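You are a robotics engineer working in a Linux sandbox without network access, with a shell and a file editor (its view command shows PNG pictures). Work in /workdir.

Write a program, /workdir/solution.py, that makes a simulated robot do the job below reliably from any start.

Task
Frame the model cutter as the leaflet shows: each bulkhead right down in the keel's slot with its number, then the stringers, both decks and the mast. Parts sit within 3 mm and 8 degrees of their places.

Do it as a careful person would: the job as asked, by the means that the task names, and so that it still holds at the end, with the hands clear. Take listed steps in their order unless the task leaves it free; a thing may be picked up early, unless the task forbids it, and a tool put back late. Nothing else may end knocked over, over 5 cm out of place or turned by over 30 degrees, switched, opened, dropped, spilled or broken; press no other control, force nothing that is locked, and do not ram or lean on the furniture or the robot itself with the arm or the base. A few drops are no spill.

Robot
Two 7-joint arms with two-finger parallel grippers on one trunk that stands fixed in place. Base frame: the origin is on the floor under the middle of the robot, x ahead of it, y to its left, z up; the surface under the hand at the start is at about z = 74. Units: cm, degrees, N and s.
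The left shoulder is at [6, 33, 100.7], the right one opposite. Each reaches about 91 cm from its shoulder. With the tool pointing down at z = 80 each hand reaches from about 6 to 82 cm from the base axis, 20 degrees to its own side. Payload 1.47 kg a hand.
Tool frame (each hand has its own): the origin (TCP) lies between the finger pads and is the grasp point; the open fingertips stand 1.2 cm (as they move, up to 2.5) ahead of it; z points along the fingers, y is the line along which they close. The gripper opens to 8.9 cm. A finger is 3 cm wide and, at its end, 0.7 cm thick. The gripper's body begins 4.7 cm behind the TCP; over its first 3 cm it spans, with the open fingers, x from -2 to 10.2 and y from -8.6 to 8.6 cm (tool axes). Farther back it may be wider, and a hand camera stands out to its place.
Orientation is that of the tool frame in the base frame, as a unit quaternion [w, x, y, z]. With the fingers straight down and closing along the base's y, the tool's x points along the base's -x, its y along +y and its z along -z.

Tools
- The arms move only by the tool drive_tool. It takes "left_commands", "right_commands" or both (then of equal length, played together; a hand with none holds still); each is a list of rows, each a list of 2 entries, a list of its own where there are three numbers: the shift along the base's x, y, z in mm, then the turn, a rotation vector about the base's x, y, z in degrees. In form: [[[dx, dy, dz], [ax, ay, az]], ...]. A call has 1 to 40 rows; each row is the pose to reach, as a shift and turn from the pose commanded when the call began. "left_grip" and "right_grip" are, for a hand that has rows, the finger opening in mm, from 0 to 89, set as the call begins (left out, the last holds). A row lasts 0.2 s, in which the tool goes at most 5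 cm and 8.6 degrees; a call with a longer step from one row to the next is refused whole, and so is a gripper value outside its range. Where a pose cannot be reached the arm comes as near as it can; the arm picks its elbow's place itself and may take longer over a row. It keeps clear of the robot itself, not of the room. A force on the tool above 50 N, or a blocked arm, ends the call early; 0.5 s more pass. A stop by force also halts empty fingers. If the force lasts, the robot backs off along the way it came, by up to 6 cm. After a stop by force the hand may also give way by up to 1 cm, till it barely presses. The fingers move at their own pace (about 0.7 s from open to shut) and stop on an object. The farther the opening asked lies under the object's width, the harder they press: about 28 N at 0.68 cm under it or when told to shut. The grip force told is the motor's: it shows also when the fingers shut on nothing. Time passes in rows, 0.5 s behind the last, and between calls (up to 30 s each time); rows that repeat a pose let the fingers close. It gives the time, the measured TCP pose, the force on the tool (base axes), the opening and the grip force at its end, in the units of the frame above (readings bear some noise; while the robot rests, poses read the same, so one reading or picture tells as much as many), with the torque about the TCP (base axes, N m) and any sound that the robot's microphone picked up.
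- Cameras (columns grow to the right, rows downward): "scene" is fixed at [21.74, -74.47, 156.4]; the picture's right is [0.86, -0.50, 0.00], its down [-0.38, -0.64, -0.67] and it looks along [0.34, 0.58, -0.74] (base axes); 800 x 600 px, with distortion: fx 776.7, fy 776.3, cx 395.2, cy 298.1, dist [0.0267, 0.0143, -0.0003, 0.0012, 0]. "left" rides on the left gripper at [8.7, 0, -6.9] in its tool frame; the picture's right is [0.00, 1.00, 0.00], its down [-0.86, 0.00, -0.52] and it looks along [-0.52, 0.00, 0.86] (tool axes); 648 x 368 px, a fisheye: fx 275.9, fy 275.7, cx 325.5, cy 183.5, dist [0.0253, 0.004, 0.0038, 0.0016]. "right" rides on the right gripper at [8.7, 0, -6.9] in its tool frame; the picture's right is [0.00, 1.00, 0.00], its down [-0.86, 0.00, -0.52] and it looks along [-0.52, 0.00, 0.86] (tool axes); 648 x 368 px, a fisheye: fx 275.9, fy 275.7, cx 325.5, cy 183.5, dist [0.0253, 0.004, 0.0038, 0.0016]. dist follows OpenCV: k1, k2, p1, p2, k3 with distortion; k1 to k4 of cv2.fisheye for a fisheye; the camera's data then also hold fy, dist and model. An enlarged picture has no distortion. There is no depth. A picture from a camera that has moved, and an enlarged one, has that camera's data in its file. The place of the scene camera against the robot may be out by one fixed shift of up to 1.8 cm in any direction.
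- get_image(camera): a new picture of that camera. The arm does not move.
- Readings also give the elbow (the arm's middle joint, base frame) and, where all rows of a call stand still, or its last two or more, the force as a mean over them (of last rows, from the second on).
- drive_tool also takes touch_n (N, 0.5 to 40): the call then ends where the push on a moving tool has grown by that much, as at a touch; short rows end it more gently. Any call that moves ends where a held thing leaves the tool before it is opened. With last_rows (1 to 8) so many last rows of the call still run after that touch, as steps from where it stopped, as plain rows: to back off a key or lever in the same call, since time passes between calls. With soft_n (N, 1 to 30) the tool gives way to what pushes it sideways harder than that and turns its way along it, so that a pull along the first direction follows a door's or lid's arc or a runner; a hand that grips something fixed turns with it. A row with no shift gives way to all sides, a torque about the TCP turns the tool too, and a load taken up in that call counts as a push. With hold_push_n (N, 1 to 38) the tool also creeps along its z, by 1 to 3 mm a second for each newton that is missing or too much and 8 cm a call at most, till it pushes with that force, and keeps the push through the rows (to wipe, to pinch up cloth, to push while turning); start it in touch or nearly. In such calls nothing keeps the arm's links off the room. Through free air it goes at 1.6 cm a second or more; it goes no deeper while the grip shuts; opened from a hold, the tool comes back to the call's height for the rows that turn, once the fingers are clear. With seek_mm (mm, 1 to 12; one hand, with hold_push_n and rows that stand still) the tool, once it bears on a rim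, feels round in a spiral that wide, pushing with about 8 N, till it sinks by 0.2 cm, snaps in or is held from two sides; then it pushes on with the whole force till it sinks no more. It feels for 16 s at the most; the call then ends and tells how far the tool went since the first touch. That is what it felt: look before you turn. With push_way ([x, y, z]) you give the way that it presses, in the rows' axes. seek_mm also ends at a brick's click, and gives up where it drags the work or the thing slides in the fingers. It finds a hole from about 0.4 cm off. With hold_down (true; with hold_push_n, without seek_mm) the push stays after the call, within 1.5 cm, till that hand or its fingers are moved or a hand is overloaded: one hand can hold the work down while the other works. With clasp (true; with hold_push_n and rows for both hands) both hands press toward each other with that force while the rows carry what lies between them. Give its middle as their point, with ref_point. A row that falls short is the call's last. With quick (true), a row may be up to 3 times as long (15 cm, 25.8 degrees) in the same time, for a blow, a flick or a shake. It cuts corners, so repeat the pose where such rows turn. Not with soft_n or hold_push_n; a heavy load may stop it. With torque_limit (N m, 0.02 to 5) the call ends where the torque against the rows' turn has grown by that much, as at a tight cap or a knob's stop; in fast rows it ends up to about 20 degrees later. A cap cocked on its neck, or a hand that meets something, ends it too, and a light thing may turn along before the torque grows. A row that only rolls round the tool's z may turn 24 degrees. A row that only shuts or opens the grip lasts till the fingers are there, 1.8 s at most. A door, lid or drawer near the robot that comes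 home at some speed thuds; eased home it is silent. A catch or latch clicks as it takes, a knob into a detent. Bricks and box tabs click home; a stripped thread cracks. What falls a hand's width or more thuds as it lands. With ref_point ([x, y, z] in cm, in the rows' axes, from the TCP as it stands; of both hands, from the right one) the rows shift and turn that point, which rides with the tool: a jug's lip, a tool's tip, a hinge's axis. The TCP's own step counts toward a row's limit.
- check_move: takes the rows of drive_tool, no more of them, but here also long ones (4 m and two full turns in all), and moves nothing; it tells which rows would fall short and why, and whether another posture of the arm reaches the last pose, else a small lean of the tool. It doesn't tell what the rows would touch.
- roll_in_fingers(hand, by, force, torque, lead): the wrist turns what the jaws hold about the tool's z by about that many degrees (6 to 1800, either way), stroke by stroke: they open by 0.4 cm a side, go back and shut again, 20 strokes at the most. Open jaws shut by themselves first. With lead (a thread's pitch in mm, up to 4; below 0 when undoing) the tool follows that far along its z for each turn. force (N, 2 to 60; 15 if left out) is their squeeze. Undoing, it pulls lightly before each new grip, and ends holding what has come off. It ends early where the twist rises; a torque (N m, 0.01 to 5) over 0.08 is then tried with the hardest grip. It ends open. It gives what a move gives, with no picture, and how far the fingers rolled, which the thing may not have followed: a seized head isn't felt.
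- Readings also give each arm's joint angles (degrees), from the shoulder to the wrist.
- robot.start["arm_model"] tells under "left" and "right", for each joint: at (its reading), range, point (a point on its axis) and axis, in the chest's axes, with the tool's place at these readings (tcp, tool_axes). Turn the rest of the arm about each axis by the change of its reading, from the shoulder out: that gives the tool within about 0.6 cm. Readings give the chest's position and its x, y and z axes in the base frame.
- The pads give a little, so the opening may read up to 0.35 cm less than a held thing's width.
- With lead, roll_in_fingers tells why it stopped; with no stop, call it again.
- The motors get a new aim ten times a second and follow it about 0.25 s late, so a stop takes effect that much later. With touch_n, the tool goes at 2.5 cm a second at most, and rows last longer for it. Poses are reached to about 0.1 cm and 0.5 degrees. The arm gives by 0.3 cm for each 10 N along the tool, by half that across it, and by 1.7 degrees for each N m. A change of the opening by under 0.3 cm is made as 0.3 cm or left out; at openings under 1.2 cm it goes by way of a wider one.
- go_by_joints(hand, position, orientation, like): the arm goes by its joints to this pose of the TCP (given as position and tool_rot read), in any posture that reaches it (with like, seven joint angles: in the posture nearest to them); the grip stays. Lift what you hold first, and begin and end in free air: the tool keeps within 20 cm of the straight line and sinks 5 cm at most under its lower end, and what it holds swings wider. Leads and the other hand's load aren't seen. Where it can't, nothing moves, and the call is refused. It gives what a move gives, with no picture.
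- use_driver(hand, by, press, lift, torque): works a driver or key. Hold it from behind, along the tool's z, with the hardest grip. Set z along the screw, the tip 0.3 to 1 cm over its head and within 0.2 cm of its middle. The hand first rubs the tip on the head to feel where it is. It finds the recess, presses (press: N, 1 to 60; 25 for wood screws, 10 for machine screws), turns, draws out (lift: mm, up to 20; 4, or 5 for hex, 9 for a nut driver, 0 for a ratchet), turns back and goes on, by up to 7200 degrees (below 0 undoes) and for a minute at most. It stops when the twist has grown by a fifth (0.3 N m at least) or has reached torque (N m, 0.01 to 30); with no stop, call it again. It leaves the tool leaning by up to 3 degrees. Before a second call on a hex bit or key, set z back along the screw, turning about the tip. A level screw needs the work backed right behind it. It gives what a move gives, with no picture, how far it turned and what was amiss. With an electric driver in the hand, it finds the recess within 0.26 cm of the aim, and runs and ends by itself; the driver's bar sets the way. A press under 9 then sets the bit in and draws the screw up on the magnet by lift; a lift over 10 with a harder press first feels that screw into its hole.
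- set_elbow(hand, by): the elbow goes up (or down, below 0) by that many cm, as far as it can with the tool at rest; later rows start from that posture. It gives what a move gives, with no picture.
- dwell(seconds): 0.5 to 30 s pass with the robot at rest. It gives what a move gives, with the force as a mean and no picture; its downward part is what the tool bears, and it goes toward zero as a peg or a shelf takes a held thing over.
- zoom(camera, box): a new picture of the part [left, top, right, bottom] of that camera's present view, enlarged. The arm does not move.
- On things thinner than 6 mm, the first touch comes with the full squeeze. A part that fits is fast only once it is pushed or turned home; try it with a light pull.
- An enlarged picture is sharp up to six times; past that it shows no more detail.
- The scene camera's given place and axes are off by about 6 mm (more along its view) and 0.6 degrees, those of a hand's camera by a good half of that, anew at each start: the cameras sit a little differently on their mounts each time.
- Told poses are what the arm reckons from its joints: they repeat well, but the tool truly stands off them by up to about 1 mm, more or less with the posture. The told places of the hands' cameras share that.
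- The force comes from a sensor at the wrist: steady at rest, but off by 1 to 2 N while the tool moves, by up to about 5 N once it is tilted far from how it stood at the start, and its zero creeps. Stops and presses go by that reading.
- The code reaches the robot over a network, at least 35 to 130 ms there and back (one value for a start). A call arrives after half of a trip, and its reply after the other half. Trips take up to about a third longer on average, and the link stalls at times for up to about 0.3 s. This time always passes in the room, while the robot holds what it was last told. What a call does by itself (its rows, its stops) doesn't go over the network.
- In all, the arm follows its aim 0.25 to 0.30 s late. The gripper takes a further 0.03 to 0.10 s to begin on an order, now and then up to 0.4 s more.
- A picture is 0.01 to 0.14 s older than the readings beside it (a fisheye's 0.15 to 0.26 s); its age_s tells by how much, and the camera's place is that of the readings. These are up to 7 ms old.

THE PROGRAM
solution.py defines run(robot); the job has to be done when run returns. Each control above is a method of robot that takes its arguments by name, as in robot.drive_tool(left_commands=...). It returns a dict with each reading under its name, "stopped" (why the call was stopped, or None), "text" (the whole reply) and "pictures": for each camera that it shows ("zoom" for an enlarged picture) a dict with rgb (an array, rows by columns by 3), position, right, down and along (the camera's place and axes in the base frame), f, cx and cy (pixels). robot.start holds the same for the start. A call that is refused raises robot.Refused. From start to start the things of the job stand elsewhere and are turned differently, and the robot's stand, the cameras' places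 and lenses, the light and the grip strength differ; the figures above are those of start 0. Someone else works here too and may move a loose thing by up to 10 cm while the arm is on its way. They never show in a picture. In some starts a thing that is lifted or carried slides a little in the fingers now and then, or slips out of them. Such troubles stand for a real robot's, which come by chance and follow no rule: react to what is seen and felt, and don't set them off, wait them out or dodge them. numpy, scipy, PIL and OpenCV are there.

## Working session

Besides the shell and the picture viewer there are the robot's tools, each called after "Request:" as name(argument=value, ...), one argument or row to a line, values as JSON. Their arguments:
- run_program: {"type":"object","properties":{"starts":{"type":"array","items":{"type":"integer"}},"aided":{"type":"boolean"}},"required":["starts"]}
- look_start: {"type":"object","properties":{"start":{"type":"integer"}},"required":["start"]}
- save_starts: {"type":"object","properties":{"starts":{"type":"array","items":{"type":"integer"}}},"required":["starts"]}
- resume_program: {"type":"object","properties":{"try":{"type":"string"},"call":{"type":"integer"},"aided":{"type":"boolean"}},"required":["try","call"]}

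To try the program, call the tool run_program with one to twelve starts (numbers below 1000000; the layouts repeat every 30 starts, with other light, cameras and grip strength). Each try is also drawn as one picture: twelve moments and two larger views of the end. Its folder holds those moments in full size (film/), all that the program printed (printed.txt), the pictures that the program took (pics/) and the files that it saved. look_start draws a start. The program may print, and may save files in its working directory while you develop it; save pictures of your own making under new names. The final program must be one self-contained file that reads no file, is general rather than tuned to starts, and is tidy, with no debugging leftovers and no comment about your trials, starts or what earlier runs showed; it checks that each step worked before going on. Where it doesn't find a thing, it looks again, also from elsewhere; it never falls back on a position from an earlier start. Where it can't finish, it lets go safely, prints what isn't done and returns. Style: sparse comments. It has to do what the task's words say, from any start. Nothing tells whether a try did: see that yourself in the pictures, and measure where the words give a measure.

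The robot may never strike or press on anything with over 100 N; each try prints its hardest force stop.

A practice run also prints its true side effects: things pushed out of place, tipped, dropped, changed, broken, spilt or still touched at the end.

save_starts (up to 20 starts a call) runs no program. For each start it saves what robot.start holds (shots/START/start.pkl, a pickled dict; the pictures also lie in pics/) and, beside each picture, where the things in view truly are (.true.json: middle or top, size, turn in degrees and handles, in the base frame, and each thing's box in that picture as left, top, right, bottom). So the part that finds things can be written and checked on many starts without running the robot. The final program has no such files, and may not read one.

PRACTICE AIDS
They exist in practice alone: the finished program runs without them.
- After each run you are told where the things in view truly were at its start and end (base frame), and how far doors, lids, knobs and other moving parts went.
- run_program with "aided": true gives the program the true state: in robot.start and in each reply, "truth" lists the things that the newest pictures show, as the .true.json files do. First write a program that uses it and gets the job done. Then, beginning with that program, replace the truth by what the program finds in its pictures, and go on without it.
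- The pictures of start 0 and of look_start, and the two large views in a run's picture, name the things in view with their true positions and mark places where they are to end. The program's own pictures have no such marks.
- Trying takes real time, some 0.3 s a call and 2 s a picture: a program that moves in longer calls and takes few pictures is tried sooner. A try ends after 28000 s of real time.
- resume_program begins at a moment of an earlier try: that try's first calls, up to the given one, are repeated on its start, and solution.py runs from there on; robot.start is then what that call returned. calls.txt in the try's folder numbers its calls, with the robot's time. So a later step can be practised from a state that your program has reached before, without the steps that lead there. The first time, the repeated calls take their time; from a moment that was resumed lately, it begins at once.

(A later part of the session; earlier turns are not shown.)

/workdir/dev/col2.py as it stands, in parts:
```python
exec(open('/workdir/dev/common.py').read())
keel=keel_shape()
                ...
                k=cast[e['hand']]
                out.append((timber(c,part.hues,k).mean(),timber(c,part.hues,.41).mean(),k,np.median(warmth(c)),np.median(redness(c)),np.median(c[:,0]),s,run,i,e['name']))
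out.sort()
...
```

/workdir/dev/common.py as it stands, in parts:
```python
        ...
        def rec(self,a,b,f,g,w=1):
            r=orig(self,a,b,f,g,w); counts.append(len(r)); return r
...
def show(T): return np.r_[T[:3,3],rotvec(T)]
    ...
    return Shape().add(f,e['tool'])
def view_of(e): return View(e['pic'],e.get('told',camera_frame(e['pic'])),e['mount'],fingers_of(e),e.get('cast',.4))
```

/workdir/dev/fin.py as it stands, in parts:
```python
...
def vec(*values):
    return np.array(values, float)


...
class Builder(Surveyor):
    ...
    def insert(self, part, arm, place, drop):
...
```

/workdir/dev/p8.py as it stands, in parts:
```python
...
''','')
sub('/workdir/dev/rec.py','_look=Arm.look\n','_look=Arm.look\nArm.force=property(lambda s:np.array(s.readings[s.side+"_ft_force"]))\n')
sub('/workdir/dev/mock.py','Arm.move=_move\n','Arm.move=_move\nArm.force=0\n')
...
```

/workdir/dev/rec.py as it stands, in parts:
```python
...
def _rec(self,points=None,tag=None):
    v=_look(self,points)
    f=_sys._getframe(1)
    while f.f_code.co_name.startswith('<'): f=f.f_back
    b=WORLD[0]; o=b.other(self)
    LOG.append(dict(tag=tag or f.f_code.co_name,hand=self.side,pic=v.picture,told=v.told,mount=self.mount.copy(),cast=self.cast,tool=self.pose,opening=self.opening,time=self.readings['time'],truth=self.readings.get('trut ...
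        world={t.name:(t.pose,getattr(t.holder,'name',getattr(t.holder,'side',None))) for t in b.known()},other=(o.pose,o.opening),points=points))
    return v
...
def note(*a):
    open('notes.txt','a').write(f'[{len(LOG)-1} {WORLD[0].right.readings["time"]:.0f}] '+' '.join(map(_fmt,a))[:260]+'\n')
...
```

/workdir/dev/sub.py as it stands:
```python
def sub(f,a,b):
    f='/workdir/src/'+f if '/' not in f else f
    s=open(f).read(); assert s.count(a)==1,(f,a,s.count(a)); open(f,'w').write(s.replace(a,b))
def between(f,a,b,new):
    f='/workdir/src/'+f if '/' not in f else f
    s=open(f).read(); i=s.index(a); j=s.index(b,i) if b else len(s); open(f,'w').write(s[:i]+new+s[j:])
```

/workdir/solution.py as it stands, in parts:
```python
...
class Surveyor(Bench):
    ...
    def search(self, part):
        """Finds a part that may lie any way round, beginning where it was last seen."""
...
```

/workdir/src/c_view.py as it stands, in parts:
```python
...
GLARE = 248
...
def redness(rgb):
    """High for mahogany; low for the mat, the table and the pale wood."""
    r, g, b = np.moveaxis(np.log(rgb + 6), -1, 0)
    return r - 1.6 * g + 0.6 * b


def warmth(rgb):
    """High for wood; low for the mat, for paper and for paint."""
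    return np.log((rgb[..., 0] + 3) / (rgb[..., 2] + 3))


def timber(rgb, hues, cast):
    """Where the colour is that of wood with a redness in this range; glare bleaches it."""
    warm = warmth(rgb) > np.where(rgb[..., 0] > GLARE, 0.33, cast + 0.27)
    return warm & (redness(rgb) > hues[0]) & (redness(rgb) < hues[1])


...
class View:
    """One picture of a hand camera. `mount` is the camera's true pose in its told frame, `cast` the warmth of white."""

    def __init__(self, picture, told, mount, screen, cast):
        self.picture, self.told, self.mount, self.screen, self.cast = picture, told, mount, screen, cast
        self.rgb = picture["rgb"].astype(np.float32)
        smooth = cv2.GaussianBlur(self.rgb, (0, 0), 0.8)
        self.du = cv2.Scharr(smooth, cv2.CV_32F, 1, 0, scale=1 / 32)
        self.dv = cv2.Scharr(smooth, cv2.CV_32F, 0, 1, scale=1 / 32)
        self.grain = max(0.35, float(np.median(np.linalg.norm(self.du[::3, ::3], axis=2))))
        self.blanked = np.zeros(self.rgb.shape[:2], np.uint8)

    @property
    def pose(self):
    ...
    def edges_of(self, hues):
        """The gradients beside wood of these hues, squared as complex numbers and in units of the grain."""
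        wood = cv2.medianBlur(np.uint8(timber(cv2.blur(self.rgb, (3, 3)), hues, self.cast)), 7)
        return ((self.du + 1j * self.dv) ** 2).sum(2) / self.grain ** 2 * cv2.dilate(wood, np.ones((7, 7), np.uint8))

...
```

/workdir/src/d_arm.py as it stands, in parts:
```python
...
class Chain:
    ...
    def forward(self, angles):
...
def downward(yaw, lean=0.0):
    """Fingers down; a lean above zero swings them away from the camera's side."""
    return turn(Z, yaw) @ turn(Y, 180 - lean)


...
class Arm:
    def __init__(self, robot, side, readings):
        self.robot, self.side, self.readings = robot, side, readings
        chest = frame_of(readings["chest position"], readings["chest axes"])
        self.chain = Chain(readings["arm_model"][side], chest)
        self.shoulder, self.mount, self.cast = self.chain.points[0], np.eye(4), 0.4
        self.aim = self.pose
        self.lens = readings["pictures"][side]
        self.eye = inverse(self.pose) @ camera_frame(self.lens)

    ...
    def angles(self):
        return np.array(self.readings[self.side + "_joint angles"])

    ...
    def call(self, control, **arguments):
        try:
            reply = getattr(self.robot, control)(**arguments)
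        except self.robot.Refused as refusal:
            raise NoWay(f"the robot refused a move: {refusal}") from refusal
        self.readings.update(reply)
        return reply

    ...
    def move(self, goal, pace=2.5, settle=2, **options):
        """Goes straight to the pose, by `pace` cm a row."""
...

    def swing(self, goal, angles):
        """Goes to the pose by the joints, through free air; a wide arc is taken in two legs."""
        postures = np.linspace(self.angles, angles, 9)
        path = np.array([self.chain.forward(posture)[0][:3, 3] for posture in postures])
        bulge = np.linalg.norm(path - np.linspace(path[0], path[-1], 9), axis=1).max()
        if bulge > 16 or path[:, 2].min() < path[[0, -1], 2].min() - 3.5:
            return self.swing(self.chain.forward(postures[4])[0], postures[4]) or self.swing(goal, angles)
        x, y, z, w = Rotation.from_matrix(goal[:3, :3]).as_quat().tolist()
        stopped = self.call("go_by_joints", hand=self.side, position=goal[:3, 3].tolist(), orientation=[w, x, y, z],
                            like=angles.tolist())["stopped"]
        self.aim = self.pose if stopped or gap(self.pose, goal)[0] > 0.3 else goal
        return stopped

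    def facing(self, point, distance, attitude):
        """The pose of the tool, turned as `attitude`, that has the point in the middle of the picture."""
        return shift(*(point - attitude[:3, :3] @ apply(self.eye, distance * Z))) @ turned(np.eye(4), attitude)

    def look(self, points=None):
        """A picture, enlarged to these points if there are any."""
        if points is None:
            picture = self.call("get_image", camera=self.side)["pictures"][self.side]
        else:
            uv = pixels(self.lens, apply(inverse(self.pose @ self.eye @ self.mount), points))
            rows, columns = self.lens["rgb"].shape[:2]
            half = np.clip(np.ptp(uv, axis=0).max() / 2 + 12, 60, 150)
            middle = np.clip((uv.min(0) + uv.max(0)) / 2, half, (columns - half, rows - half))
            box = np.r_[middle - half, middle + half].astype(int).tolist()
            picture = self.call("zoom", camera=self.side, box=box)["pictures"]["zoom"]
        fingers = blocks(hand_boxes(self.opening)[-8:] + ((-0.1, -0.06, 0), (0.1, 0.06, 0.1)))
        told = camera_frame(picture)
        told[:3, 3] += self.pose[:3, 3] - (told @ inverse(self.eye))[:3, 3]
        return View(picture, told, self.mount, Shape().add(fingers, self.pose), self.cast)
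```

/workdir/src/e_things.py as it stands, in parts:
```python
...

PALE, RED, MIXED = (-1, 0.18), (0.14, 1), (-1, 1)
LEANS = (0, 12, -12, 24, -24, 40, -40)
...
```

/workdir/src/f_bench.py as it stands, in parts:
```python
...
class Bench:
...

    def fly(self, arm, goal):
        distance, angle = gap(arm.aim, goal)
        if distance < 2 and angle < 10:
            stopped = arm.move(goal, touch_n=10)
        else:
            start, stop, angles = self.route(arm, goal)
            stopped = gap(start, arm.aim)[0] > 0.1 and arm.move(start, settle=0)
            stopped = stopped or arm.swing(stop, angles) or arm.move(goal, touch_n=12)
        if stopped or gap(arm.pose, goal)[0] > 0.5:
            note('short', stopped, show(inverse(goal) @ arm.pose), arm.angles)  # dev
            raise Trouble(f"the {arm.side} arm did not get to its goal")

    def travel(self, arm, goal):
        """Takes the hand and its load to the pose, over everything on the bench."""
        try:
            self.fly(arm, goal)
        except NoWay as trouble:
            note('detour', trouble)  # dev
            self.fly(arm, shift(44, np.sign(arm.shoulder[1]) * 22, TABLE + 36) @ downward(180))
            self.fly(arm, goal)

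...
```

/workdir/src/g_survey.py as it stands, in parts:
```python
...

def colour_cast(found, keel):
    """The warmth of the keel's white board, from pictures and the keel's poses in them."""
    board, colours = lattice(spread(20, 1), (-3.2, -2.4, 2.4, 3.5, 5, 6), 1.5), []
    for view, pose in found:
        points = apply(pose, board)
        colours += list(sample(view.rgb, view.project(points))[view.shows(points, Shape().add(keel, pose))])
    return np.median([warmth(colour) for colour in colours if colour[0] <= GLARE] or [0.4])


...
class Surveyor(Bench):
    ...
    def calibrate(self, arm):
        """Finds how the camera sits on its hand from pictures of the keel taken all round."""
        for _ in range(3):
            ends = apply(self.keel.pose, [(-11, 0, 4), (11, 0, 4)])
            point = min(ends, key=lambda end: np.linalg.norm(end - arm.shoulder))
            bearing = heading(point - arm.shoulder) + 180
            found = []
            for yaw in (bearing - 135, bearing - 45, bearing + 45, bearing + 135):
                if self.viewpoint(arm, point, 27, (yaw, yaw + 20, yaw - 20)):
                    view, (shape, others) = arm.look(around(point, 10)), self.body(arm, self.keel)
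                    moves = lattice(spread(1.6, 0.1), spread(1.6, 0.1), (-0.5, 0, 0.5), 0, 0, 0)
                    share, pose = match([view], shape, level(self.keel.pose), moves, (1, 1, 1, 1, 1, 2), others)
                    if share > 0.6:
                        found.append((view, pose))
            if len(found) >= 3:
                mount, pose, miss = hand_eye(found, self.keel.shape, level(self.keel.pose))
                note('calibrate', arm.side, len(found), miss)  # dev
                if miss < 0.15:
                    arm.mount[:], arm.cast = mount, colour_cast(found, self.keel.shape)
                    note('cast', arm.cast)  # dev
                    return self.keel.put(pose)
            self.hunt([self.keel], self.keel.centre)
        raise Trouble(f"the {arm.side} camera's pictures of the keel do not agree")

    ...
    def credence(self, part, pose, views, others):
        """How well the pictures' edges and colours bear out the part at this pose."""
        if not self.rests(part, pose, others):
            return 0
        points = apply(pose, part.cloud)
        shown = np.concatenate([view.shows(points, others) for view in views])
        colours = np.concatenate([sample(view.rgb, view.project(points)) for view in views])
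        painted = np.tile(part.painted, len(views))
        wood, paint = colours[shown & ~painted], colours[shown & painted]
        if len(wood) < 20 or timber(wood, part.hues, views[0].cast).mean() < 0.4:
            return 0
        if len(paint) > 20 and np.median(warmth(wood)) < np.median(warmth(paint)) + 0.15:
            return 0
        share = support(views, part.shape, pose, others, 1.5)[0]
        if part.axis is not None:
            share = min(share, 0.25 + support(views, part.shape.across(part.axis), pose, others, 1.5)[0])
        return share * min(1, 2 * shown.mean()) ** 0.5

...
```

View /workdir/dev/m.png

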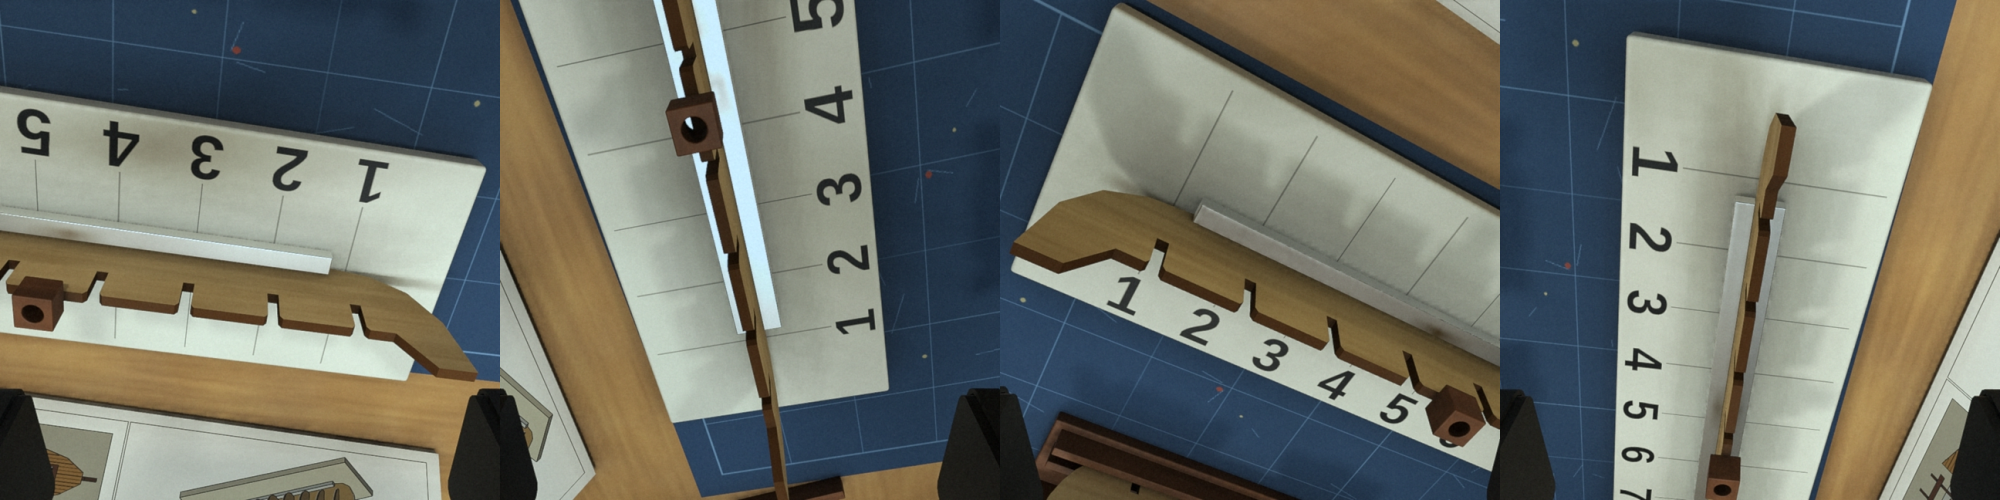

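```bash
cd /workdir; python3 - <<'E'
import sys; sys.path.insert(0,'dev')
from sub import sub
sub('src/c_view.py','''def timber(rgb, hues, cast):
    """Where the colour is that of wood with a redness in this range; glare bleaches it."""
    warm = warmth(rgb) > np.where(rgb[..., 0] > GLARE, 0.33, cast + 0.27)
    return warm & (redness(rgb) > hues[0]) & (redness(rgb) < hues[1])
''','''def timber(rgb, hues, white):
    """Where the colour is that of wood, redder than white by an amount in this range; glare bleaches it."""
    cast, red = warmth(white), redness(rgb) - redness(white)
    warm = warmth(rgb) > np.where(rgb[..., 0] > GLARE, cast / 2 + 0.12, cast + 0.27)
    return warm & (red > hues[0]) & (red < hues[1])
''')
sub('src/c_view.py','''in its told frame, `cast` the warmth of white."""

    def __init__(self, picture, told, mount, screen, cast):
        self.picture, self.told, self.mount, self.screen, self.cast = picture, told, mount, screen, cast
''','''in its told frame; `white` is how it sees white."""

    def __init__(self, picture, told, mount, screen, white):
        self.picture, self.told, self.mount, self.screen, self.white = picture, told, mount, screen, white
''')
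sub('src/c_view.py','hues, self.cast))','hues, self.white))')
sub('src/d_arm.py','self.shoulder, self.mount, self.cast = self.chain.points[0], np.eye(4), 0.4','self.shoulder, self.mount, self.white = self.chain.points[0], np.eye(4), None')
sub('src/d_arm.py','self.pose), self.cast)','self.pose), self.white)')
sub('src/g_survey.py','views[0].cast','views[0].white')
sub('src/g_survey.py','arm.mount[:], arm.cast = mount, colour_cast(found','arm.mount[:], arm.white = mount, board_colour(found')
sub('src/g_survey.py',"note('cast', arm.cast)","note('white', arm.white, float(warmth(arm.white)), float(redness(arm.white)))")
sub('src/g_survey.py','''def colour_cast(found, keel):
    """The warmth of the keel's white board,''','''def board_colour(found, keel):
    """The colour of the keel's white board,''')
sub('src/g_survey.py','''    return np.median([warmth(colour) for colour in colours if colour[0] <= GLARE] or [0.4])''','''    return np.median([colour for colour in colours if colour.max() <= GLARE] or colours, 0)''')
sub('src/g_survey.py','''"""Finds how the camera sits on its hand from pictures of the keel taken all round."""''','''"""Finds how the camera sits on its hand, and how it sees white, from pictures of the keel taken all round."""''')
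sub('src/e_things.py','PALE, RED, MIXED = (-1, 0.18), (0.14, 1), (-1, 1)','PALE, RED, MIXED = (-1, 0.16), (0.11, 1), (-1, 1)')
sub('dev/common.py',"e.get('cast',.4))","e.get('white',vec(200,168,133)))")
sub('dev/rec.py',"cast=self.cast,","white=self.white,")
s=open('dev/col2.py').read().replace('colour_cast','board_colour').replace('timber(c,part.hues,.41).mean(),k,np.median(warmth(c)),np.median(redness(c))','redness(k),warmth(k),np.median(warmth(c))-warmth(k),np.median(redness(c))-redness(k)')
s+='''
for kind in ('bulkhead','stringer','deck','mast'):
    A=np.array([o[:7] for o in out if kind in o[9]]); print(kind,len(A),'share',np.percentile(A[:,0],[0,5,50]),'warm',np.percentile(A[:,3],[0,5,50,100]),'red',np.percentile(A[:,4],[0,5,50,95,100]))
'''
open('dev/col2.py','w').write(s)
E
timeout 560 python3 dev/col2.py; grep -c "refused" runs/0[23]*/notes.txt | grep -v ":0"
```

```text
409
[ 0.401  0.041  0.317  0.694  0.123 52.571  0.841] 035_start102 110 bulkhead 7
[ 0.487  0.041  0.317  0.723  0.123 53.156  0.863] 035_start102 107 bulkhead 7
[  0.553   0.051   0.441   0.483   0.052 200.359   0.942] 033_start70 62 bulkhead 9
[  0.659   0.047   0.29    0.307  -0.067 242.75    0.862] 035_start107 72 bulkhead 9
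[ 0.674  0.051  0.378  0.525  0.237 75.527  0.993] 031_start38 88 second stringer
[  0.697   0.047   0.29    0.1    -0.245 253.965   0.888] 035_start107 73 bulkhead 9
[ 0.698  0.037  0.494  0.604  0.031 84.963  0.96 ] 035_start105 102 mast
[  0.699   0.065   0.371   0.522   0.221 102.785   0.973] 035_start100 71 first stringer
[  0.701   0.051   0.441   0.481   0.047 208.754   0.853] 033_start70 63 bulkhead 9
[ 0.713  0.024  0.331  0.483  0.226 87.817  0.764] 033_start136 74 second stringer
[  0.713   0.036   0.402   0.459   0.195 129.938   0.93 ] 031_start82 68 first stringer
[ 0.719  0.037  0.494  0.507  0.243 78.162  0.966] 035_start105 69 first stringer
[  0.72    0.026   0.436   0.452   0.021 137.086   0.816] 027_start57 27 bulkhead 1
[  0.725   0.036   0.402   0.455   0.194 136.066   0.93 ] 031_start82 72 first stringer
[0.676 0.75  0.838 0.889] [-0.006  0.011  0.031  0.037]
bulkhead 105 share [0.401 0.705 0.867] warm [0.1   0.339 0.461 0.747] red [-0.245 -0.066 -0.03   0.052  0.123]
stringer 137 share [0.674 0.734 0.85 ] warm [0.442 0.482 0.64  0.858] red [0.194 0.212 0.23  0.252 0.26 ]
deck 108 share [0.864 0.883 0.908] warm [0.427 0.576 0.621 0.8  ] red [0.016 0.027 0.051 0.123 0.133]
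mast 59 share [0.698 0.781 0.94 ] warm [0.377 0.451 0.643 0.797] red [-0.021  0.004  0.026  0.04   0.058]
runs/020_start1/notes.txt:1
runs/020_start14/notes.txt:1
runs/020_start22/notes.txt:8
runs/021_start1/notes.txt:1
runs/021_start12/notes.txt:1
runs/021_start19/notes.txt:1
runs/021_start25/notes.txt:1
runs/021_start27/notes.txt:1
runs/022_start12/notes.txt:2
runs/026_start36/notes.txt:1
runs/026_start41/notes.txt:1
runs/026_start50/notes.txt:1
runs/026_start52/notes.txt:3
runs/027_start46/notes.txt:1
runs/030_start37/notes.txt:1
runs/031_start44/notes.txt:1
runs/031_start48/notes.txt:2
runs/031_start61/notes.txt:1
runs/031_start64/notes.txt:1
runs/031_start82/notes.txt:7
runs/032_start74/notes.txt:1
runs/033_start78/notes.txt:1
runs/035_start102/notes.txt:6
runs/035_start104/notes.txt:1
runs/035_start107/notes.txt:1
runs/035_start108/notes.txt:1
```

```bash
cd /workdir; for r in 035_start104 035_start107 035_start108 033_start78 032_start74 031_start82 031_start48; do echo == $r; grep -B1 -A1 "refused" runs/$r/notes.txt | cut -c1-170; done
```

```text
== 035_start104
[63 661] grasp False 0.80 0.79 [-0.01 -0.05 -0.08 -0.22 0.05 0.22] [0.1 0 0.2]
[63 666] detour the robot refused a move: it found no way there; nothing moved
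[64 677] held second stringer 0.79 [-0 0.02 -0.04 0.01 0.16 0.05] True
== 035_start107
[78 745] PASS bulkhead 9 0.49 0.50 [0 0 -0.19 180 -0 -0] [43.02 2.07 92.7 40.63 61.98 -151.62]
[78 749] detour the robot refused a move: it found no way there; nothing moved
[79 759] held bulkhead 9 0.62 [-0.01 0.08 0.03 -0.21 1.24 0.35] True
== 035_start108
[23 170] grasp False 0.50 0.48 [0.01 0.05 -0.1 -0.15 -0.15 0.18] [0.4 0.1 0.1]
[23 175] detour the robot refused a move: it found no way there; nothing moved
[24 187] held bulkhead 2 1.00 [0.01 -0.02 -0.01 -0.04 -0.13 0.01] True
== 033_start78
[23 170] grasp False 0.50 0.53 [-0.01 0.06 -0.11 -0.24 -0.07 -0.2] [0.2 -0.1 -0.1]
[23 174] detour the robot refused a move: it found no way there; nothing moved
[24 186] held bulkhead 2 0.93 [0 -0.02 -0.01 -0.05 0.11 -0.02] True
== 032_start74
[76 778] grasp False 0.80 0.80 [-0.07 0.01 -0.08 0.04 0.12 -0.1] [0.3 -0.1 0.1]
[76 783] detour the robot refused a move: it found no way there; nothing moved
[77 794] held second stringer 0.69 [-0 -0.03 -0.01 -0.03 0.1 -0.06] True
== 031_start82
[82 804] grasp False 0.80 0.79 [-0.03 0 -0.09 0.12 -0 0.11] [-0.5 -0.1 -0.3]
[82 815] detour the robot refused a move: it found no way there; nothing moved
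[83 828] held second stringer 0.75 [-0.34 0.03 0.74 -0.02 0.03 0.02]
--
[93 886] PASS second stringer 0.67 0.80 [2 0 2.63 0 180 0] [43.96 4.66 96.76 59.74 -46.83 71.42]
[93 895] detour the robot refused a move: it found no way there; nothing moved
[94 906] held second stringer 0.84 [-0 -0.01 0.01 -0.03 -0.17 0.01]
--
[106 1009] grasp False 0.80 0.79 [0.01 0 -0.09 0 -0.1 0.05] [-1.1 0.1 0]
[106 1019] detour the robot refused a move: it found no way there; nothing moved
[107 1032] held second stringer 0.66 [-0.56 0.03 1.25 -0.03 0.11 0.05]
--
[109 1039] PASS second stringer 0.67 0.80 [2 0 2.63 0 180 0] [43.96 4.65 96.75 58.06 -46.73 73.18]
[109 1049] detour the robot refused a move: it found no way there; nothing moved
[110 1061] held second stringer 0.87 [-0 -0 0.01 0.01 -0.18 -0.02]
--
[122 1179] grasp False 0.80 0.79 [0.03 0 -0.09 0.14 0.01 0.07] [-0.3 0.3 -0.3]
[122 1189] detour the robot refused a move: it found no way there; nothing moved
[123 1202] held second stringer 0.71 [-0.32 0.02 0.71 -0.02 -0.02 0.03]
--
[129 1235] PASS second stringer 0.67 0.80 [2 0 2.63 0 180 0] [43.96 4.66 96.76 59.8 -46.84 71.3]
[129 1244] detour the robot refused a move: it found no way there; nothing moved
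[130 1255] held second stringer 0.88 [-0 0.01 0.01 0.02 -0.16 0.03]
--
[136 1319] grasp False 0.80 0.79 [-0.04 -0.01 -0.09 -0.03 -0.16 -0.16] [-0.7 0.5 -0.2]
[136 1329] detour the robot refused a move: it found no way there; nothing moved
[137 1342] held second stringer 0.78 [-0.3 0.02 0.67 0.03 -0.01 -0.07]
== 031_start48
[23 169] grasp False 0.50 0.49 [0.01 -0.02 -0.05 0.04 -0.25 0.3] [-0.1 0.1 0.3]
[23 174] detour the robot refused a move: it found no way there; nothing moved
[24 185] held bulkhead 2 0.85 [0.02 0.03 -0.01 0.05 0.02 0.02]
--
[75 742] grasp False 0.80 0.80 [-0.01 -0.01 -0.06 -0.14 0.08 0.1] [-4.1 -0.2 -1.7]
[75 753] detour the robot refused a move: it found no way there; nothing moved
[76 769] held second stringer 0.55 [-0.27 0.11 0.26 -0.06 -0.27 0.09]
```

```bash
cd /workdir; cat dev/mkres.py; ls dev/*.py | tr '\n' ' '
```

```text
# usage: mkres.py run:idx:"job expr" ...   builds solution.py for resume_program and prints the calls
import sys,pickle,base64,zlib,glob,numpy as np
S={}
for a in sys.argv[1:]:
    run,idx,job=a.split(':',2); L=pickle.load(open(f'/workdir/runs/{run}/log.pkl','rb')); e=L[int(idx)]
    st=pickle.load(open(f'/workdir/runs/{run}/start.pkl','rb')) if glob.glob(f'/workdir/runs/{run}/start.pkl') else None
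    if st is None:
        n=int(run.split('start')[1]); st=pickle.load(open(f'/workdir/shots/{n}/start.pkl','rb'))
    st={k:v for k,v in st.items() if k not in('text','truth')}
    st['pictures']={k:{**p,'rgb':np.zeros_like(p['rgb'])} for k,p in st['pictures'].items() if k!='scene'}
    mounts={x['hand']:x['mount'] for x in L[:int(idx)+1]}
    first=next(x for x in L if len(x['world'])==16)
    S[round(e['time'],1)]=(st,mounts,first['world'],e['world'],job)
    calls=[l.split() for l in open(f'/workdir/runs/{run}/calls.txt')]
    print(run,min(calls,key=lambda c:(abs(float(c[1])-e['time']),c[3] not in('zoom','get_image'))),e['time'])
src=''.join(open(f).read() for f in sorted(glob.glob('/workdir/src/*.py')))+open('/workdir/dev/rec.py').read()
src+=f'''
import base64,zlib
STATES=_pk.loads(zlib.decompress(base64.b64decode({base64.b64encode(zlib.compress(pickle.dumps(S,4)))!r})))
def run(robot):
    st,mounts,first,world,job=STATES[min(STATES,key=lambda t:abs(t-robot.start['time']))]
    class R:
        start=st
        def __getattr__(s,k): return getattr(robot,k)
    def go(b):
        b.right.readings.update(robot.start); hold=dict(keel=b.keel,rack=b.rack,left=b.left,right=b.right)
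        for a in b.arms: a.aim=a.pose; a.mount[:]=mounts[a.side]
        for W in (first,world):
            for t in [b.keel,b.rack]+b.parts:
                if t.name in W: t.put(W[t.name][0],hold.get(W[t.name][1]))
                else: t.lose()
            b.widen_ground()
            if W is first: b.corner=b.ground.min((0,1))-(2.5,1.5)
        exec(job)
    dev_run(R(),go)
'''
open('/workdir/solution.py','w').write(src)
dev/ar2.py dev/ar3.py dev/ar4.py dev/arms.py dev/col.py dev/col2.py dev/common.py dev/cov.py dev/cov0.py dev/e1.py dev/e10.py dev/e11.py dev/e12.py dev/e2.py dev/e3.py dev/e4.py dev/e5.py dev/e6.py dev/e7.py dev/e8.py dev/e9.py dev/fin.py dev/full.py dev/gen.py dev/gx.py dev/hb.py dev/ids.py dev/lg.py dev/lib0.py dev/lint.py dev/lw.py dev/lw2.py dev/lw3.py dev/mat.py dev/me1.py dev/me2.py dev/me3.py dev/mkres.py dev/mock.py dev/mont.py dev/old_keel.py dev/p1.py dev/p2.py dev/p3.py dev/p4.py dev/p5.py dev/p6.py dev/p7.py dev/p8.py dev/pd.py dev/pe.py dev/phys.py dev/pl.py dev/psim.py dev/r88.py dev/r88b.py dev/r88c.py dev/r88d.py dev/rd.py dev/rec.py dev/rect.py dev/reg.py dev/rk.py dev/sb.py dev/se.py dev/shw.py dev/sm.py dev/st.py dev/sub.py dev/sv.py dev/t.py dev/tab.py dev/tm.py dev/tt.py dev/w37.py dev/why.py 
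```

Request:
save_starts(
  starts=[102],
)

```text
shots/102: start.pkl, pics/000_scene.true.json, pics/000_right.true.json, pics/000_left.true.json
```

```bash
cd /workdir; python3 - <<'E'
import sys; sys.path.insert(0,'dev')
from sub import sub
sub('src/d_arm.py','''        """Goes to the pose by the joints, through free air; a wide arc is taken in two legs."""
        postures = np.linspace(self.angles, angles, 9)
        path = np.array([self.chain.forward(posture)[0][:3, 3] for posture in postures])
        bulge = np.linalg.norm(path - np.linspace(path[0], path[-1], 9), axis=1).max()
        if bulge > 16 or path[:, 2].min() < path[[0, -1], 2].min() - 3.5:
            return self.swing(self.chain.forward(postures[4])[0], postures[4]) or self.swing(goal, angles)
        x, y, z, w = Rotation.from_matrix(goal[:3, :3]).as_quat().tolist()
        stopped = self.call("go_by_joints", hand=self.side, position=goal[:3, 3].tolist(), orientation=[w, x, y, z],
                            like=angles.tolist())["stopped"]
''','''        """Goes to the pose by the joints, through free air; a wide arc is taken in two legs.

        Where the robot refuses that and `insist` is set, the tool is driven along the same path.
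        """
        postures = np.linspace(self.angles, angles, 9)
        poses = np.array([self.chain.forward(posture)[0] for posture in postures])
        path = poses[:, :3, 3]
        bulge = np.linalg.norm(path - np.linspace(path[0], path[-1], 9), axis=1).max()
        if bulge > 16 or path[:, 2].min() < path[[0, -1], 2].min() - 3.5:
            return self.swing(poses[4], postures[4], insist) or self.swing(goal, angles, insist)
        x, y, z, w = Rotation.from_matrix(goal[:3, :3]).as_quat().tolist()
        try:
            stopped = self.call("go_by_joints", hand=self.side, position=goal[:3, 3].tolist(),
                                orientation=[w, x, y, z], like=angles.tolist())["stopped"]
        except NoWay:
            note('refused', self.angles, angles, show(self.pose), show(goal))  # dev
            if not insist:
                raise
            return any(self.move(pose, settle=0) for pose in poses[1:-1]) or self.move(goal)
''')
sub('src/d_arm.py','def swing(self, goal, angles):','def swing(self, goal, angles, insist):')
sub('src/f_bench.py','def fly(self, arm, goal):','def fly(self, arm, goal, insist=False):')
sub('src/f_bench.py','arm.swing(stop, angles)','arm.swing(stop, angles, insist)')
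sub('src/f_bench.py','''@ downward(180))
            self.fly(arm, goal)''','''@ downward(180), insist=True)
            self.fly(arm, goal, insist=True)''')
sub('dev/mkres.py',"a.mount[:]=mounts[a.side]","a.mount[:]=mounts[a.side]; a.white=vec(200,168,140)")
E
sleep 5; ls shots/102; python3 dev/mkres.py '035_start102:103:p=b.bulkheads[6]; g=min(p.grips,key=lambda g:gap(p.pose@g.tool@shift(z=-HOVER),b.left.pose)[0]+gap(p.pose@g.tool,b.left.pose)[1]); p.put(p.pose,b.right); b.grasp(b.left,p,g); b.right.grip(b.right.opening+GAPE); b.right.move(b.right.aim@shift(z=-HOVER),pace=.7); p.in_doubt=True; b.fit_part(p)'
```

```text
pics
start.pkl
035_start102 ['487', '1171.7', 's', 'drive_tool'] 1171.7
```

```bash
cd /workdir && ls && cat dev/mkres.py && grep -n "insist" -n src/*.py
```

```text
dev
old
pics
runs
shots
solution.py
src
start0
# usage: mkres.py run:idx:"job expr" ...   builds solution.py for resume_program and prints the calls
import sys,pickle,base64,zlib,glob,numpy as np
S={}
for a in sys.argv[1:]:
    run,idx,job=a.split(':',2); L=pickle.load(open(f'/workdir/runs/{run}/log.pkl','rb')); e=L[int(idx)]
    st=pickle.load(open(f'/workdir/runs/{run}/start.pkl','rb')) if glob.glob(f'/workdir/runs/{run}/start.pkl') else None
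    if st is None:
        n=int(run.split('start')[1]); st=pickle.load(open(f'/workdir/shots/{n}/start.pkl','rb'))
    st={k:v for k,v in st.items() if k not in('text','truth')}
    st['pictures']={k:{**p,'rgb':np.zeros_like(p['rgb'])} for k,p in st['pictures'].items() if k!='scene'}
    mounts={x['hand']:x['mount'] for x in L[:int(idx)+1]}
    first=next(x for x in L if len(x['world'])==16)
    S[round(e['time'],1)]=(st,mounts,first['world'],e['world'],job)
    calls=[l.split() for l in open(f'/workdir/runs/{run}/calls.txt')]
    print(run,min(calls,key=lambda c:(abs(float(c[1])-e['time']),c[3] not in('zoom','get_image'))),e['time'])
src=''.join(open(f).read() for f in sorted(glob.glob('/workdir/src/*.py')))+open('/workdir/dev/rec.py').read()
src+=f'''
import base64,zlib
STATES=_pk.loads(zlib.decompress(base64.b64decode({base64.b64encode(zlib.compress(pickle.dumps(S,4)))!r})))
def run(robot):
    st,mounts,first,world,job=STATES[min(STATES,key=lambda t:abs(t-robot.start['time']))]
    class R:
        start=st
        def __getattr__(s,k): return getattr(robot,k)
    def go(b):
        b.right.readings.update(robot.start); hold=dict(keel=b.keel,rack=b.rack,left=b.left,right=b.right)
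        for a in b.arms: a.aim=a.pose; a.mount[:]=mounts[a.side]; a.white=vec(200,168,140)
        for W in (first,world):
            for t in [b.keel,b.rack]+b.parts:
                if t.name in W: t.put(W[t.name][0],hold.get(W[t.name][1]))
                else: t.lose()
            b.widen_ground()
            if W is first: b.corner=b.ground.min((0,1))-(2.5,1.5)
        exec(job)
    dev_run(R(),go)
'''
open('/workdir/solution.py','w').write(src)
src/d_arm.py:164:    def swing(self, goal, angles, insist):
src/d_arm.py:167:        Where the robot refuses that and `insist` is set, the tool is driven along the same path.
src/d_arm.py:174:            return self.swing(poses[4], postures[4], insist) or self.swing(goal, angles, insist)
src/d_arm.py:181:            if not insist:
src/f_bench.py:129:    def fly(self, arm, goal, insist=False):
src/f_bench.py:136:            stopped = stopped or arm.swing(stop, angles, insist) or arm.move(goal, touch_n=12)
src/f_bench.py:147:            self.fly(arm, shift(44, np.sign(arm.shoulder[1]) * 22, TABLE + 36) @ downward(180), insist=True)
src/f_bench.py:148:            self.fly(arm, goal, insist=True)
```

Request:
resume_program(
  try="035_start102",
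  call=488,
)

```text
start 102: the program ran to its end; ended at 1172 s after 0 calls; force stops 0; side effects: ct frame7 is still touched; picture: runs/037_start102/film.png
truly, at the start (base frame, cm): cutter keel middle [58.7, -18.6, 78.6], turned -91.0 degrees; number one bulkhead middle [31.8, -19.3, 77.6], turned -91.0 degrees; number two bulkhead middle [41.4, -19.5, 78.1], turned -91.0 degrees; number three bulkhead middle [36.8, -7.6, 78.0], turned -91.0 degrees; number four bulkhead middle [36.4, -31.2, 78.0], turned -91.0 degrees; number five bulkhead middle [41.2, -31.3, 78.0], turned -91.0 degrees; number six bulkhead middle [32.0, -7.5, 78.0], turned -91.0 degrees; number seven bulkhead middle [41.6, -7.7, 77.9], turned -91.0 degrees; number eight bulkhead middle [31.6, -31.1, 78.1], turned -91.0 degrees; number nine bulkhead middle [36.6, -19.4, 77.5], turned -91.0 degrees; stringer middle [65.5, 13.2, 74.7], turned 7.0 degrees; stringer middle [49.5, -46.8, 74.7], turned -152.0 degrees; pointed fore deck middle [36.0, 10.6, 74.9], turned 67.0 degrees; blunt aft deck middle [31.7, -48.1, 74.9], turned 107.0 degrees; wooden mast middle [41.0, -38.5, 82.3], turned 89.0 degrees; bulkhead rack middle [36.5, -20.9, 75.7], turned -91.0 degrees
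truly, at the end (base frame, cm): cutter keel middle [58.7, -18.6, 78.6], turned -91.0 degrees; number one bulkhead middle [59.0, -2.6, 80.4], turned -1.0 degrees; number two bulkhead middle [58.9, -6.6, 80.4], turned -1.0 degrees; number three bulkhead middle [58.9, -10.6, 80.0], turned 179.0 degrees; number four bulkhead middle [58.8, -14.6, 80.0], turned -1.0 degrees; number five bulkhead middle [58.7, -18.6, 80.0], turned 2.0 degrees; number six bulkhead middle [58.7, -22.6, 80.0], turned 0.0 degrees; number seven bulkhead middle [43.9, 3.9, 90.9], turned 101.0 degrees; number eight bulkhead middle [58.5, -30.6, 80.5], turned 179.0 degrees; number nine bulkhead middle [58.4, -34.6, 80.4], turned 179.0 degrees; stringer middle [65.5, 13.2, 74.7], turned 7.0 degrees; stringer middle [49.5, -46.8, 74.7], turned -152.0 degrees; pointed fore deck middle [36.0, 10.6, 74.9], turned 67.0 degrees; blunt aft deck middle [31.7, -48.1, 74.9], turned 107.0 degrees; wooden mast middle [46.3, 7.9, 74.4], turned -88.0 degrees; mast middle [49.2, 19.8, 80.5], turned -90.0 degrees
Traceback (most recent call last):
  File "solution.py", line 2416, in dev_run
    try: job(b)
         ~~~^^^
  File "solution.py", line 2447, in go
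    exec(job)
    ~~~~^^^^^
  File "<string>", line 1, in <module>
  File "<string>", line 1, in <lambda>
NameError: name 'p' is not defined. Did you mean: 'np'?

0 pics 0 s cpu
```

```bash
cd /workdir && sed -n 155,195p src/d_arm.py && sed -n 120,155p src/f_bench.py && python3 - <<'E'
import re,pickle,zlib,base64
s=open('solution.py').read()
m=re.search(r"b64decode\((b'.*?')\)",s)
S=pickle.loads(zlib.decompress(base64.b64decode(eval(m.group(1)))))
for k,v in S.items(): print(k,v[4])
E
sed -i 's/        exec(job)/        exec(job,{{**globals(),"b":b}})/' dev/mkres.py
sed -i 's/        exec(job)/        exec(job,{**globals(),"b":b})/' solution.py; tail -8 solution.py | cut -c1-200
```

```text
            if count + settle <= 40:
                return self.drive(rows + [change] * settle, goal, **options)
            stopped = self.drive(rows[:30], shift(*rows[29][:3]) @ turned(start, turn(rows[29][3:])), **options)
            if stopped:
                return stopped

    def grip(self, opening):
        return self.drive([np.zeros(6)] * 2, self.aim, opening)

    def swing(self, goal, angles, insist):
        """Goes to the pose by the joints, through free air; a wide arc is taken in two legs.

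        Where the robot refuses that and `insist` is set, the tool is driven along the same path.
        """
        postures = np.linspace(self.angles, angles, 9)
        poses = np.array([self.chain.forward(posture)[0] for posture in postures])
        path = poses[:, :3, 3]
        bulge = np.linalg.norm(path - np.linspace(path[0], path[-1], 9), axis=1).max()
        if bulge > 16 or path[:, 2].min() < path[[0, -1], 2].min() - 3.5:
            return self.swing(poses[4], postures[4], insist) or self.swing(goal, angles, insist)
        x, y, z, w = Rotation.from_matrix(goal[:3, :3]).as_quat().tolist()
        try:
            stopped = self.call("go_by_joints", hand=self.side, position=goal[:3, 3].tolist(),
                                orientation=[w, x, y, z], like=angles.tolist())["stopped"]
        except NoWay:
            note('refused', self.angles, angles, show(self.pose), show(goal))  # dev
            if not insist:
                raise
            return any(self.move(pose, settle=0) for pose in poses[1:-1]) or self.move(goal)
        self.aim = self.pose if stopped or gap(self.pose, goal)[0] > 0.3 else goal
        return stopped

    def facing(self, point, distance, attitude):
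        """The pose of the tool, turned as `attitude`, that has the point in the middle of the picture."""
        return shift(*(point - attitude[:3, :3] @ apply(self.eye, distance * Z))) @ turned(np.eye(4), attitude)

    def look(self, points=None):
        """A picture, enlarged to these points if there are any."""
        if points is None:
            picture = self.call("get_image", camera=self.side)["pictures"][self.side]
        else:

        for count in (1, 3, 12):
            starts += itertools.islice(ends[0], count)
            stops += itertools.islice(ends[1], count)
            for (start, first), (stop, last) in itertools.product(starts, stops):
                if all(free(angles) for angles in np.linspace(first, last, 26)[1:]):
                    return start, stop, last
        raise NoWay(f"there is no free way for the {arm.side} arm")

    def fly(self, arm, goal, insist=False):
        distance, angle = gap(arm.aim, goal)
        if distance < 2 and angle < 10:
            stopped = arm.move(goal, touch_n=10)
        else:
            start, stop, angles = self.route(arm, goal)
            stopped = gap(start, arm.aim)[0] > 0.1 and arm.move(start, settle=0)
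            stopped = stopped or arm.swing(stop, angles, insist) or arm.move(goal, touch_n=12)
        if stopped or gap(arm.pose, goal)[0] > 0.5:
            note('short', stopped, show(inverse(goal) @ arm.pose), arm.angles)  # dev
            raise Trouble(f"the {arm.side} arm did not get to its goal")

    def travel(self, arm, goal):
        """Takes the hand and its load to the pose, over everything on the bench."""
        try:
            self.fly(arm, goal)
        except NoWay as trouble:
            note('detour', trouble)  # dev
            self.fly(arm, shift(44, np.sign(arm.shoulder[1]) * 22, TABLE + 36) @ downward(180), insist=True)
            self.fly(arm, goal, insist=True)

    def park(self, arm):
        rest = shift(38, np.sign(arm.shoulder[1]) * 44, TABLE + 34) @ downward(180)
        if gap(arm.pose, rest)[0] > 2:
            self.travel(arm, rest)

    def take_turn(self, arm):
1171.7 p=b.bulkheads[6]; g=min(p.grips,key=lambda g:gap(p.pose@g.tool@shift(z=-HOVER),b.left.pose)[0]+gap(p.pose@g.tool,b.left.pose)[1]); p.put(p.pose,b.right); b.grasp(b.left,p,g); b.right.grip(b.right.opening+GAPE); b.right.move(b.right.aim@shift(z=-HOVER),pace=.7); p.in_doubt=True; b.fit_part(p)
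        for W in (first,world):
            for t in [b.keel,b.rack]+b.parts:
                if t.name in W: t.put(W[t.name][0],hold.get(W[t.name][1]))
                else: t.lose()
            b.widen_ground()
            if W is first: b.corner=b.ground.min((0,1))-(2.5,1.5)
        exec(job,{**globals(),"b":b})
    dev_run(R(),go)
```

Request:
resume_program(
  try="035_start102",
  call=488,
)

```text
start 102: the program ran to its end; ended at 1258 s after 42 calls; force stops 0; side effects: none; picture: runs/038_start102/film.png
truly, at the start (base frame, cm): cutter keel middle [58.7, -18.6, 78.6], turned -91.0 degrees; number one bulkhead middle [31.8, -19.3, 77.6], turned -91.0 degrees; number two bulkhead middle [41.4, -19.5, 78.1], turned -91.0 degrees; number three bulkhead middle [36.8, -7.6, 78.0], turned -91.0 degrees; number four bulkhead middle [36.4, -31.2, 78.0], turned -91.0 degrees; number five bulkhead middle [41.2, -31.3, 78.0], turned -91.0 degrees; number six bulkhead middle [32.0, -7.5, 78.0], turned -91.0 degrees; number seven bulkhead middle [41.6, -7.7, 77.9], turned -91.0 degrees; number eight bulkhead middle [31.6, -31.1, 78.1], turned -91.0 degrees; number nine bulkhead middle [36.6, -19.4, 77.5], turned -91.0 degrees; stringer middle [65.5, 13.2, 74.7], turned 7.0 degrees; stringer middle [49.5, -46.8, 74.7], turned -152.0 degrees; pointed fore deck middle [36.0, 10.6, 74.9], turned 67.0 degrees; blunt aft deck middle [31.7, -48.1, 74.9], turned 107.0 degrees; wooden mast middle [41.0, -38.5, 82.3], turned 89.0 degrees; bulkhead rack middle [36.5, -20.9, 75.7], turned -91.0 degrees
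truly, at the end (base frame, cm): cutter keel middle [58.7, -18.6, 78.6], turned -91.0 degrees; number one bulkhead middle [59.0, -2.6, 80.4], turned -1.0 degrees; number two bulkhead middle [58.9, -6.6, 80.4], turned -1.0 degrees; number three bulkhead middle [58.9, -10.6, 80.0], turned 179.0 degrees; number four bulkhead middle [58.8, -14.6, 80.0], turned -1.0 degrees; number five bulkhead middle [58.7, -18.6, 80.0], turned 2.0 degrees; number six bulkhead middle [58.7, -22.6, 80.0], turned 0.0 degrees; number seven bulkhead middle [58.6, -26.6, 80.0], turned 179.0 degrees; number eight bulkhead middle [58.5, -30.6, 80.5], turned 179.0 degrees; number nine bulkhead middle [58.4, -34.6, 80.4], turned 179.0 degrees; stringer middle [65.5, 13.2, 74.7], turned 7.0 degrees; stringer middle [49.5, -46.8, 74.7], turned -152.0 degrees; pointed fore deck middle [36.0, 10.6, 74.9], turned 67.0 degrees; blunt aft deck middle [31.7, -48.1, 74.9], turned 107.0 degrees; wooden mast middle [46.3, 7.9, 74.4], turned -88.0 degrees; bulkhead rack middle [36.6, -20.9, 75.7], turned -91.0 degrees
6 pics 9 s cpu
```

```bash
cd /workdir && cut -c1-220 runs/038_start102/notes.txt | head -50; grep -n "refus" runs/035_start102/notes.txt | cut -c1-300
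```

```text
[-1 1184] grasp False 0.50 0.52 [0.05 0 -0.1 -0 0.04 -0.07] [-0.4 0.2 -0.2]
[-1 1200] refused [32.7 23.1 4.4 86.8 -8.9 71.3 30.9] [61.9 41.28 0 63.82 -63.75 57.49 -90.65] [54.62 0.61 96.58 -173.25 13.23 -4.18] [54.77 -26.45 105.56 1.09 120 -0.63]
[-1 1200] detour the robot refused a move: it found no way there; nothing moved
[-1 1204] refused [15.4 -15.9 0.7 111.6 0.1 84.2 16.2] [61.45 44.08 0 68.99 -68.78 53.88 -82.02] [43.97 22.02 109.96 180 0.36 0.36] [54.77 -26.45 98.56 1.09 120 -0.63]
[0 1221] held bulkhead 7 0.89 [0.02 -0.01 0.13 0.03 -0.14 -0.03] True
[0 1221]   keel 0.85 [0.09 -0.06 -0.01 0 -0.01 0.3] 167
[2 1227] measure bulkhead 7 0.83 0.95 (0.82 88) (0.74 277) [0.06 0.01 -0.07 -0.27 -0.35 0.21] True True
[3 1237] held bulkhead 7 0.85 [-0 0 0.01 -0.02 -0.1 0.01] True
[3 1237]   keel 0.80 [0 0 -0.01 0 0.01 -0.1] 171
[4 1240] held bulkhead 7 0.87 [-0 0.01 0 -0.05 -0.07 0.01] True
[4 1240]   keel 0.84 [0.01 -0.02 0.02 -0 -0.01 0.13] 134
[4 1252]   push [0 0] 0.00 [0.01 0.03 -0.01 0.01 -0.33 0.19] [-3 2.3 5.5]
[5 1258] SEATED bulkhead 7 0.98 [-0.01 -0.03 -0.01 0.01 0.09 -0.01] True
207:[103 1196] detour the robot refused a move: it found no way there; nothing moved
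208:[103 1200] TROUBLE the robot refused a move: it found no way there; nothing moved
209:[103 1200] detour the robot refused a move: it found no way there; nothing moved
210:[103 1202] TROUBLE the robot refused a move: it found no way there; nothing moved
211:[103 1202] detour the robot refused a move: it found no way there; nothing moved
212:[103 1204] TROUBLE the robot refused a move: it found no way there; nothing moved
```

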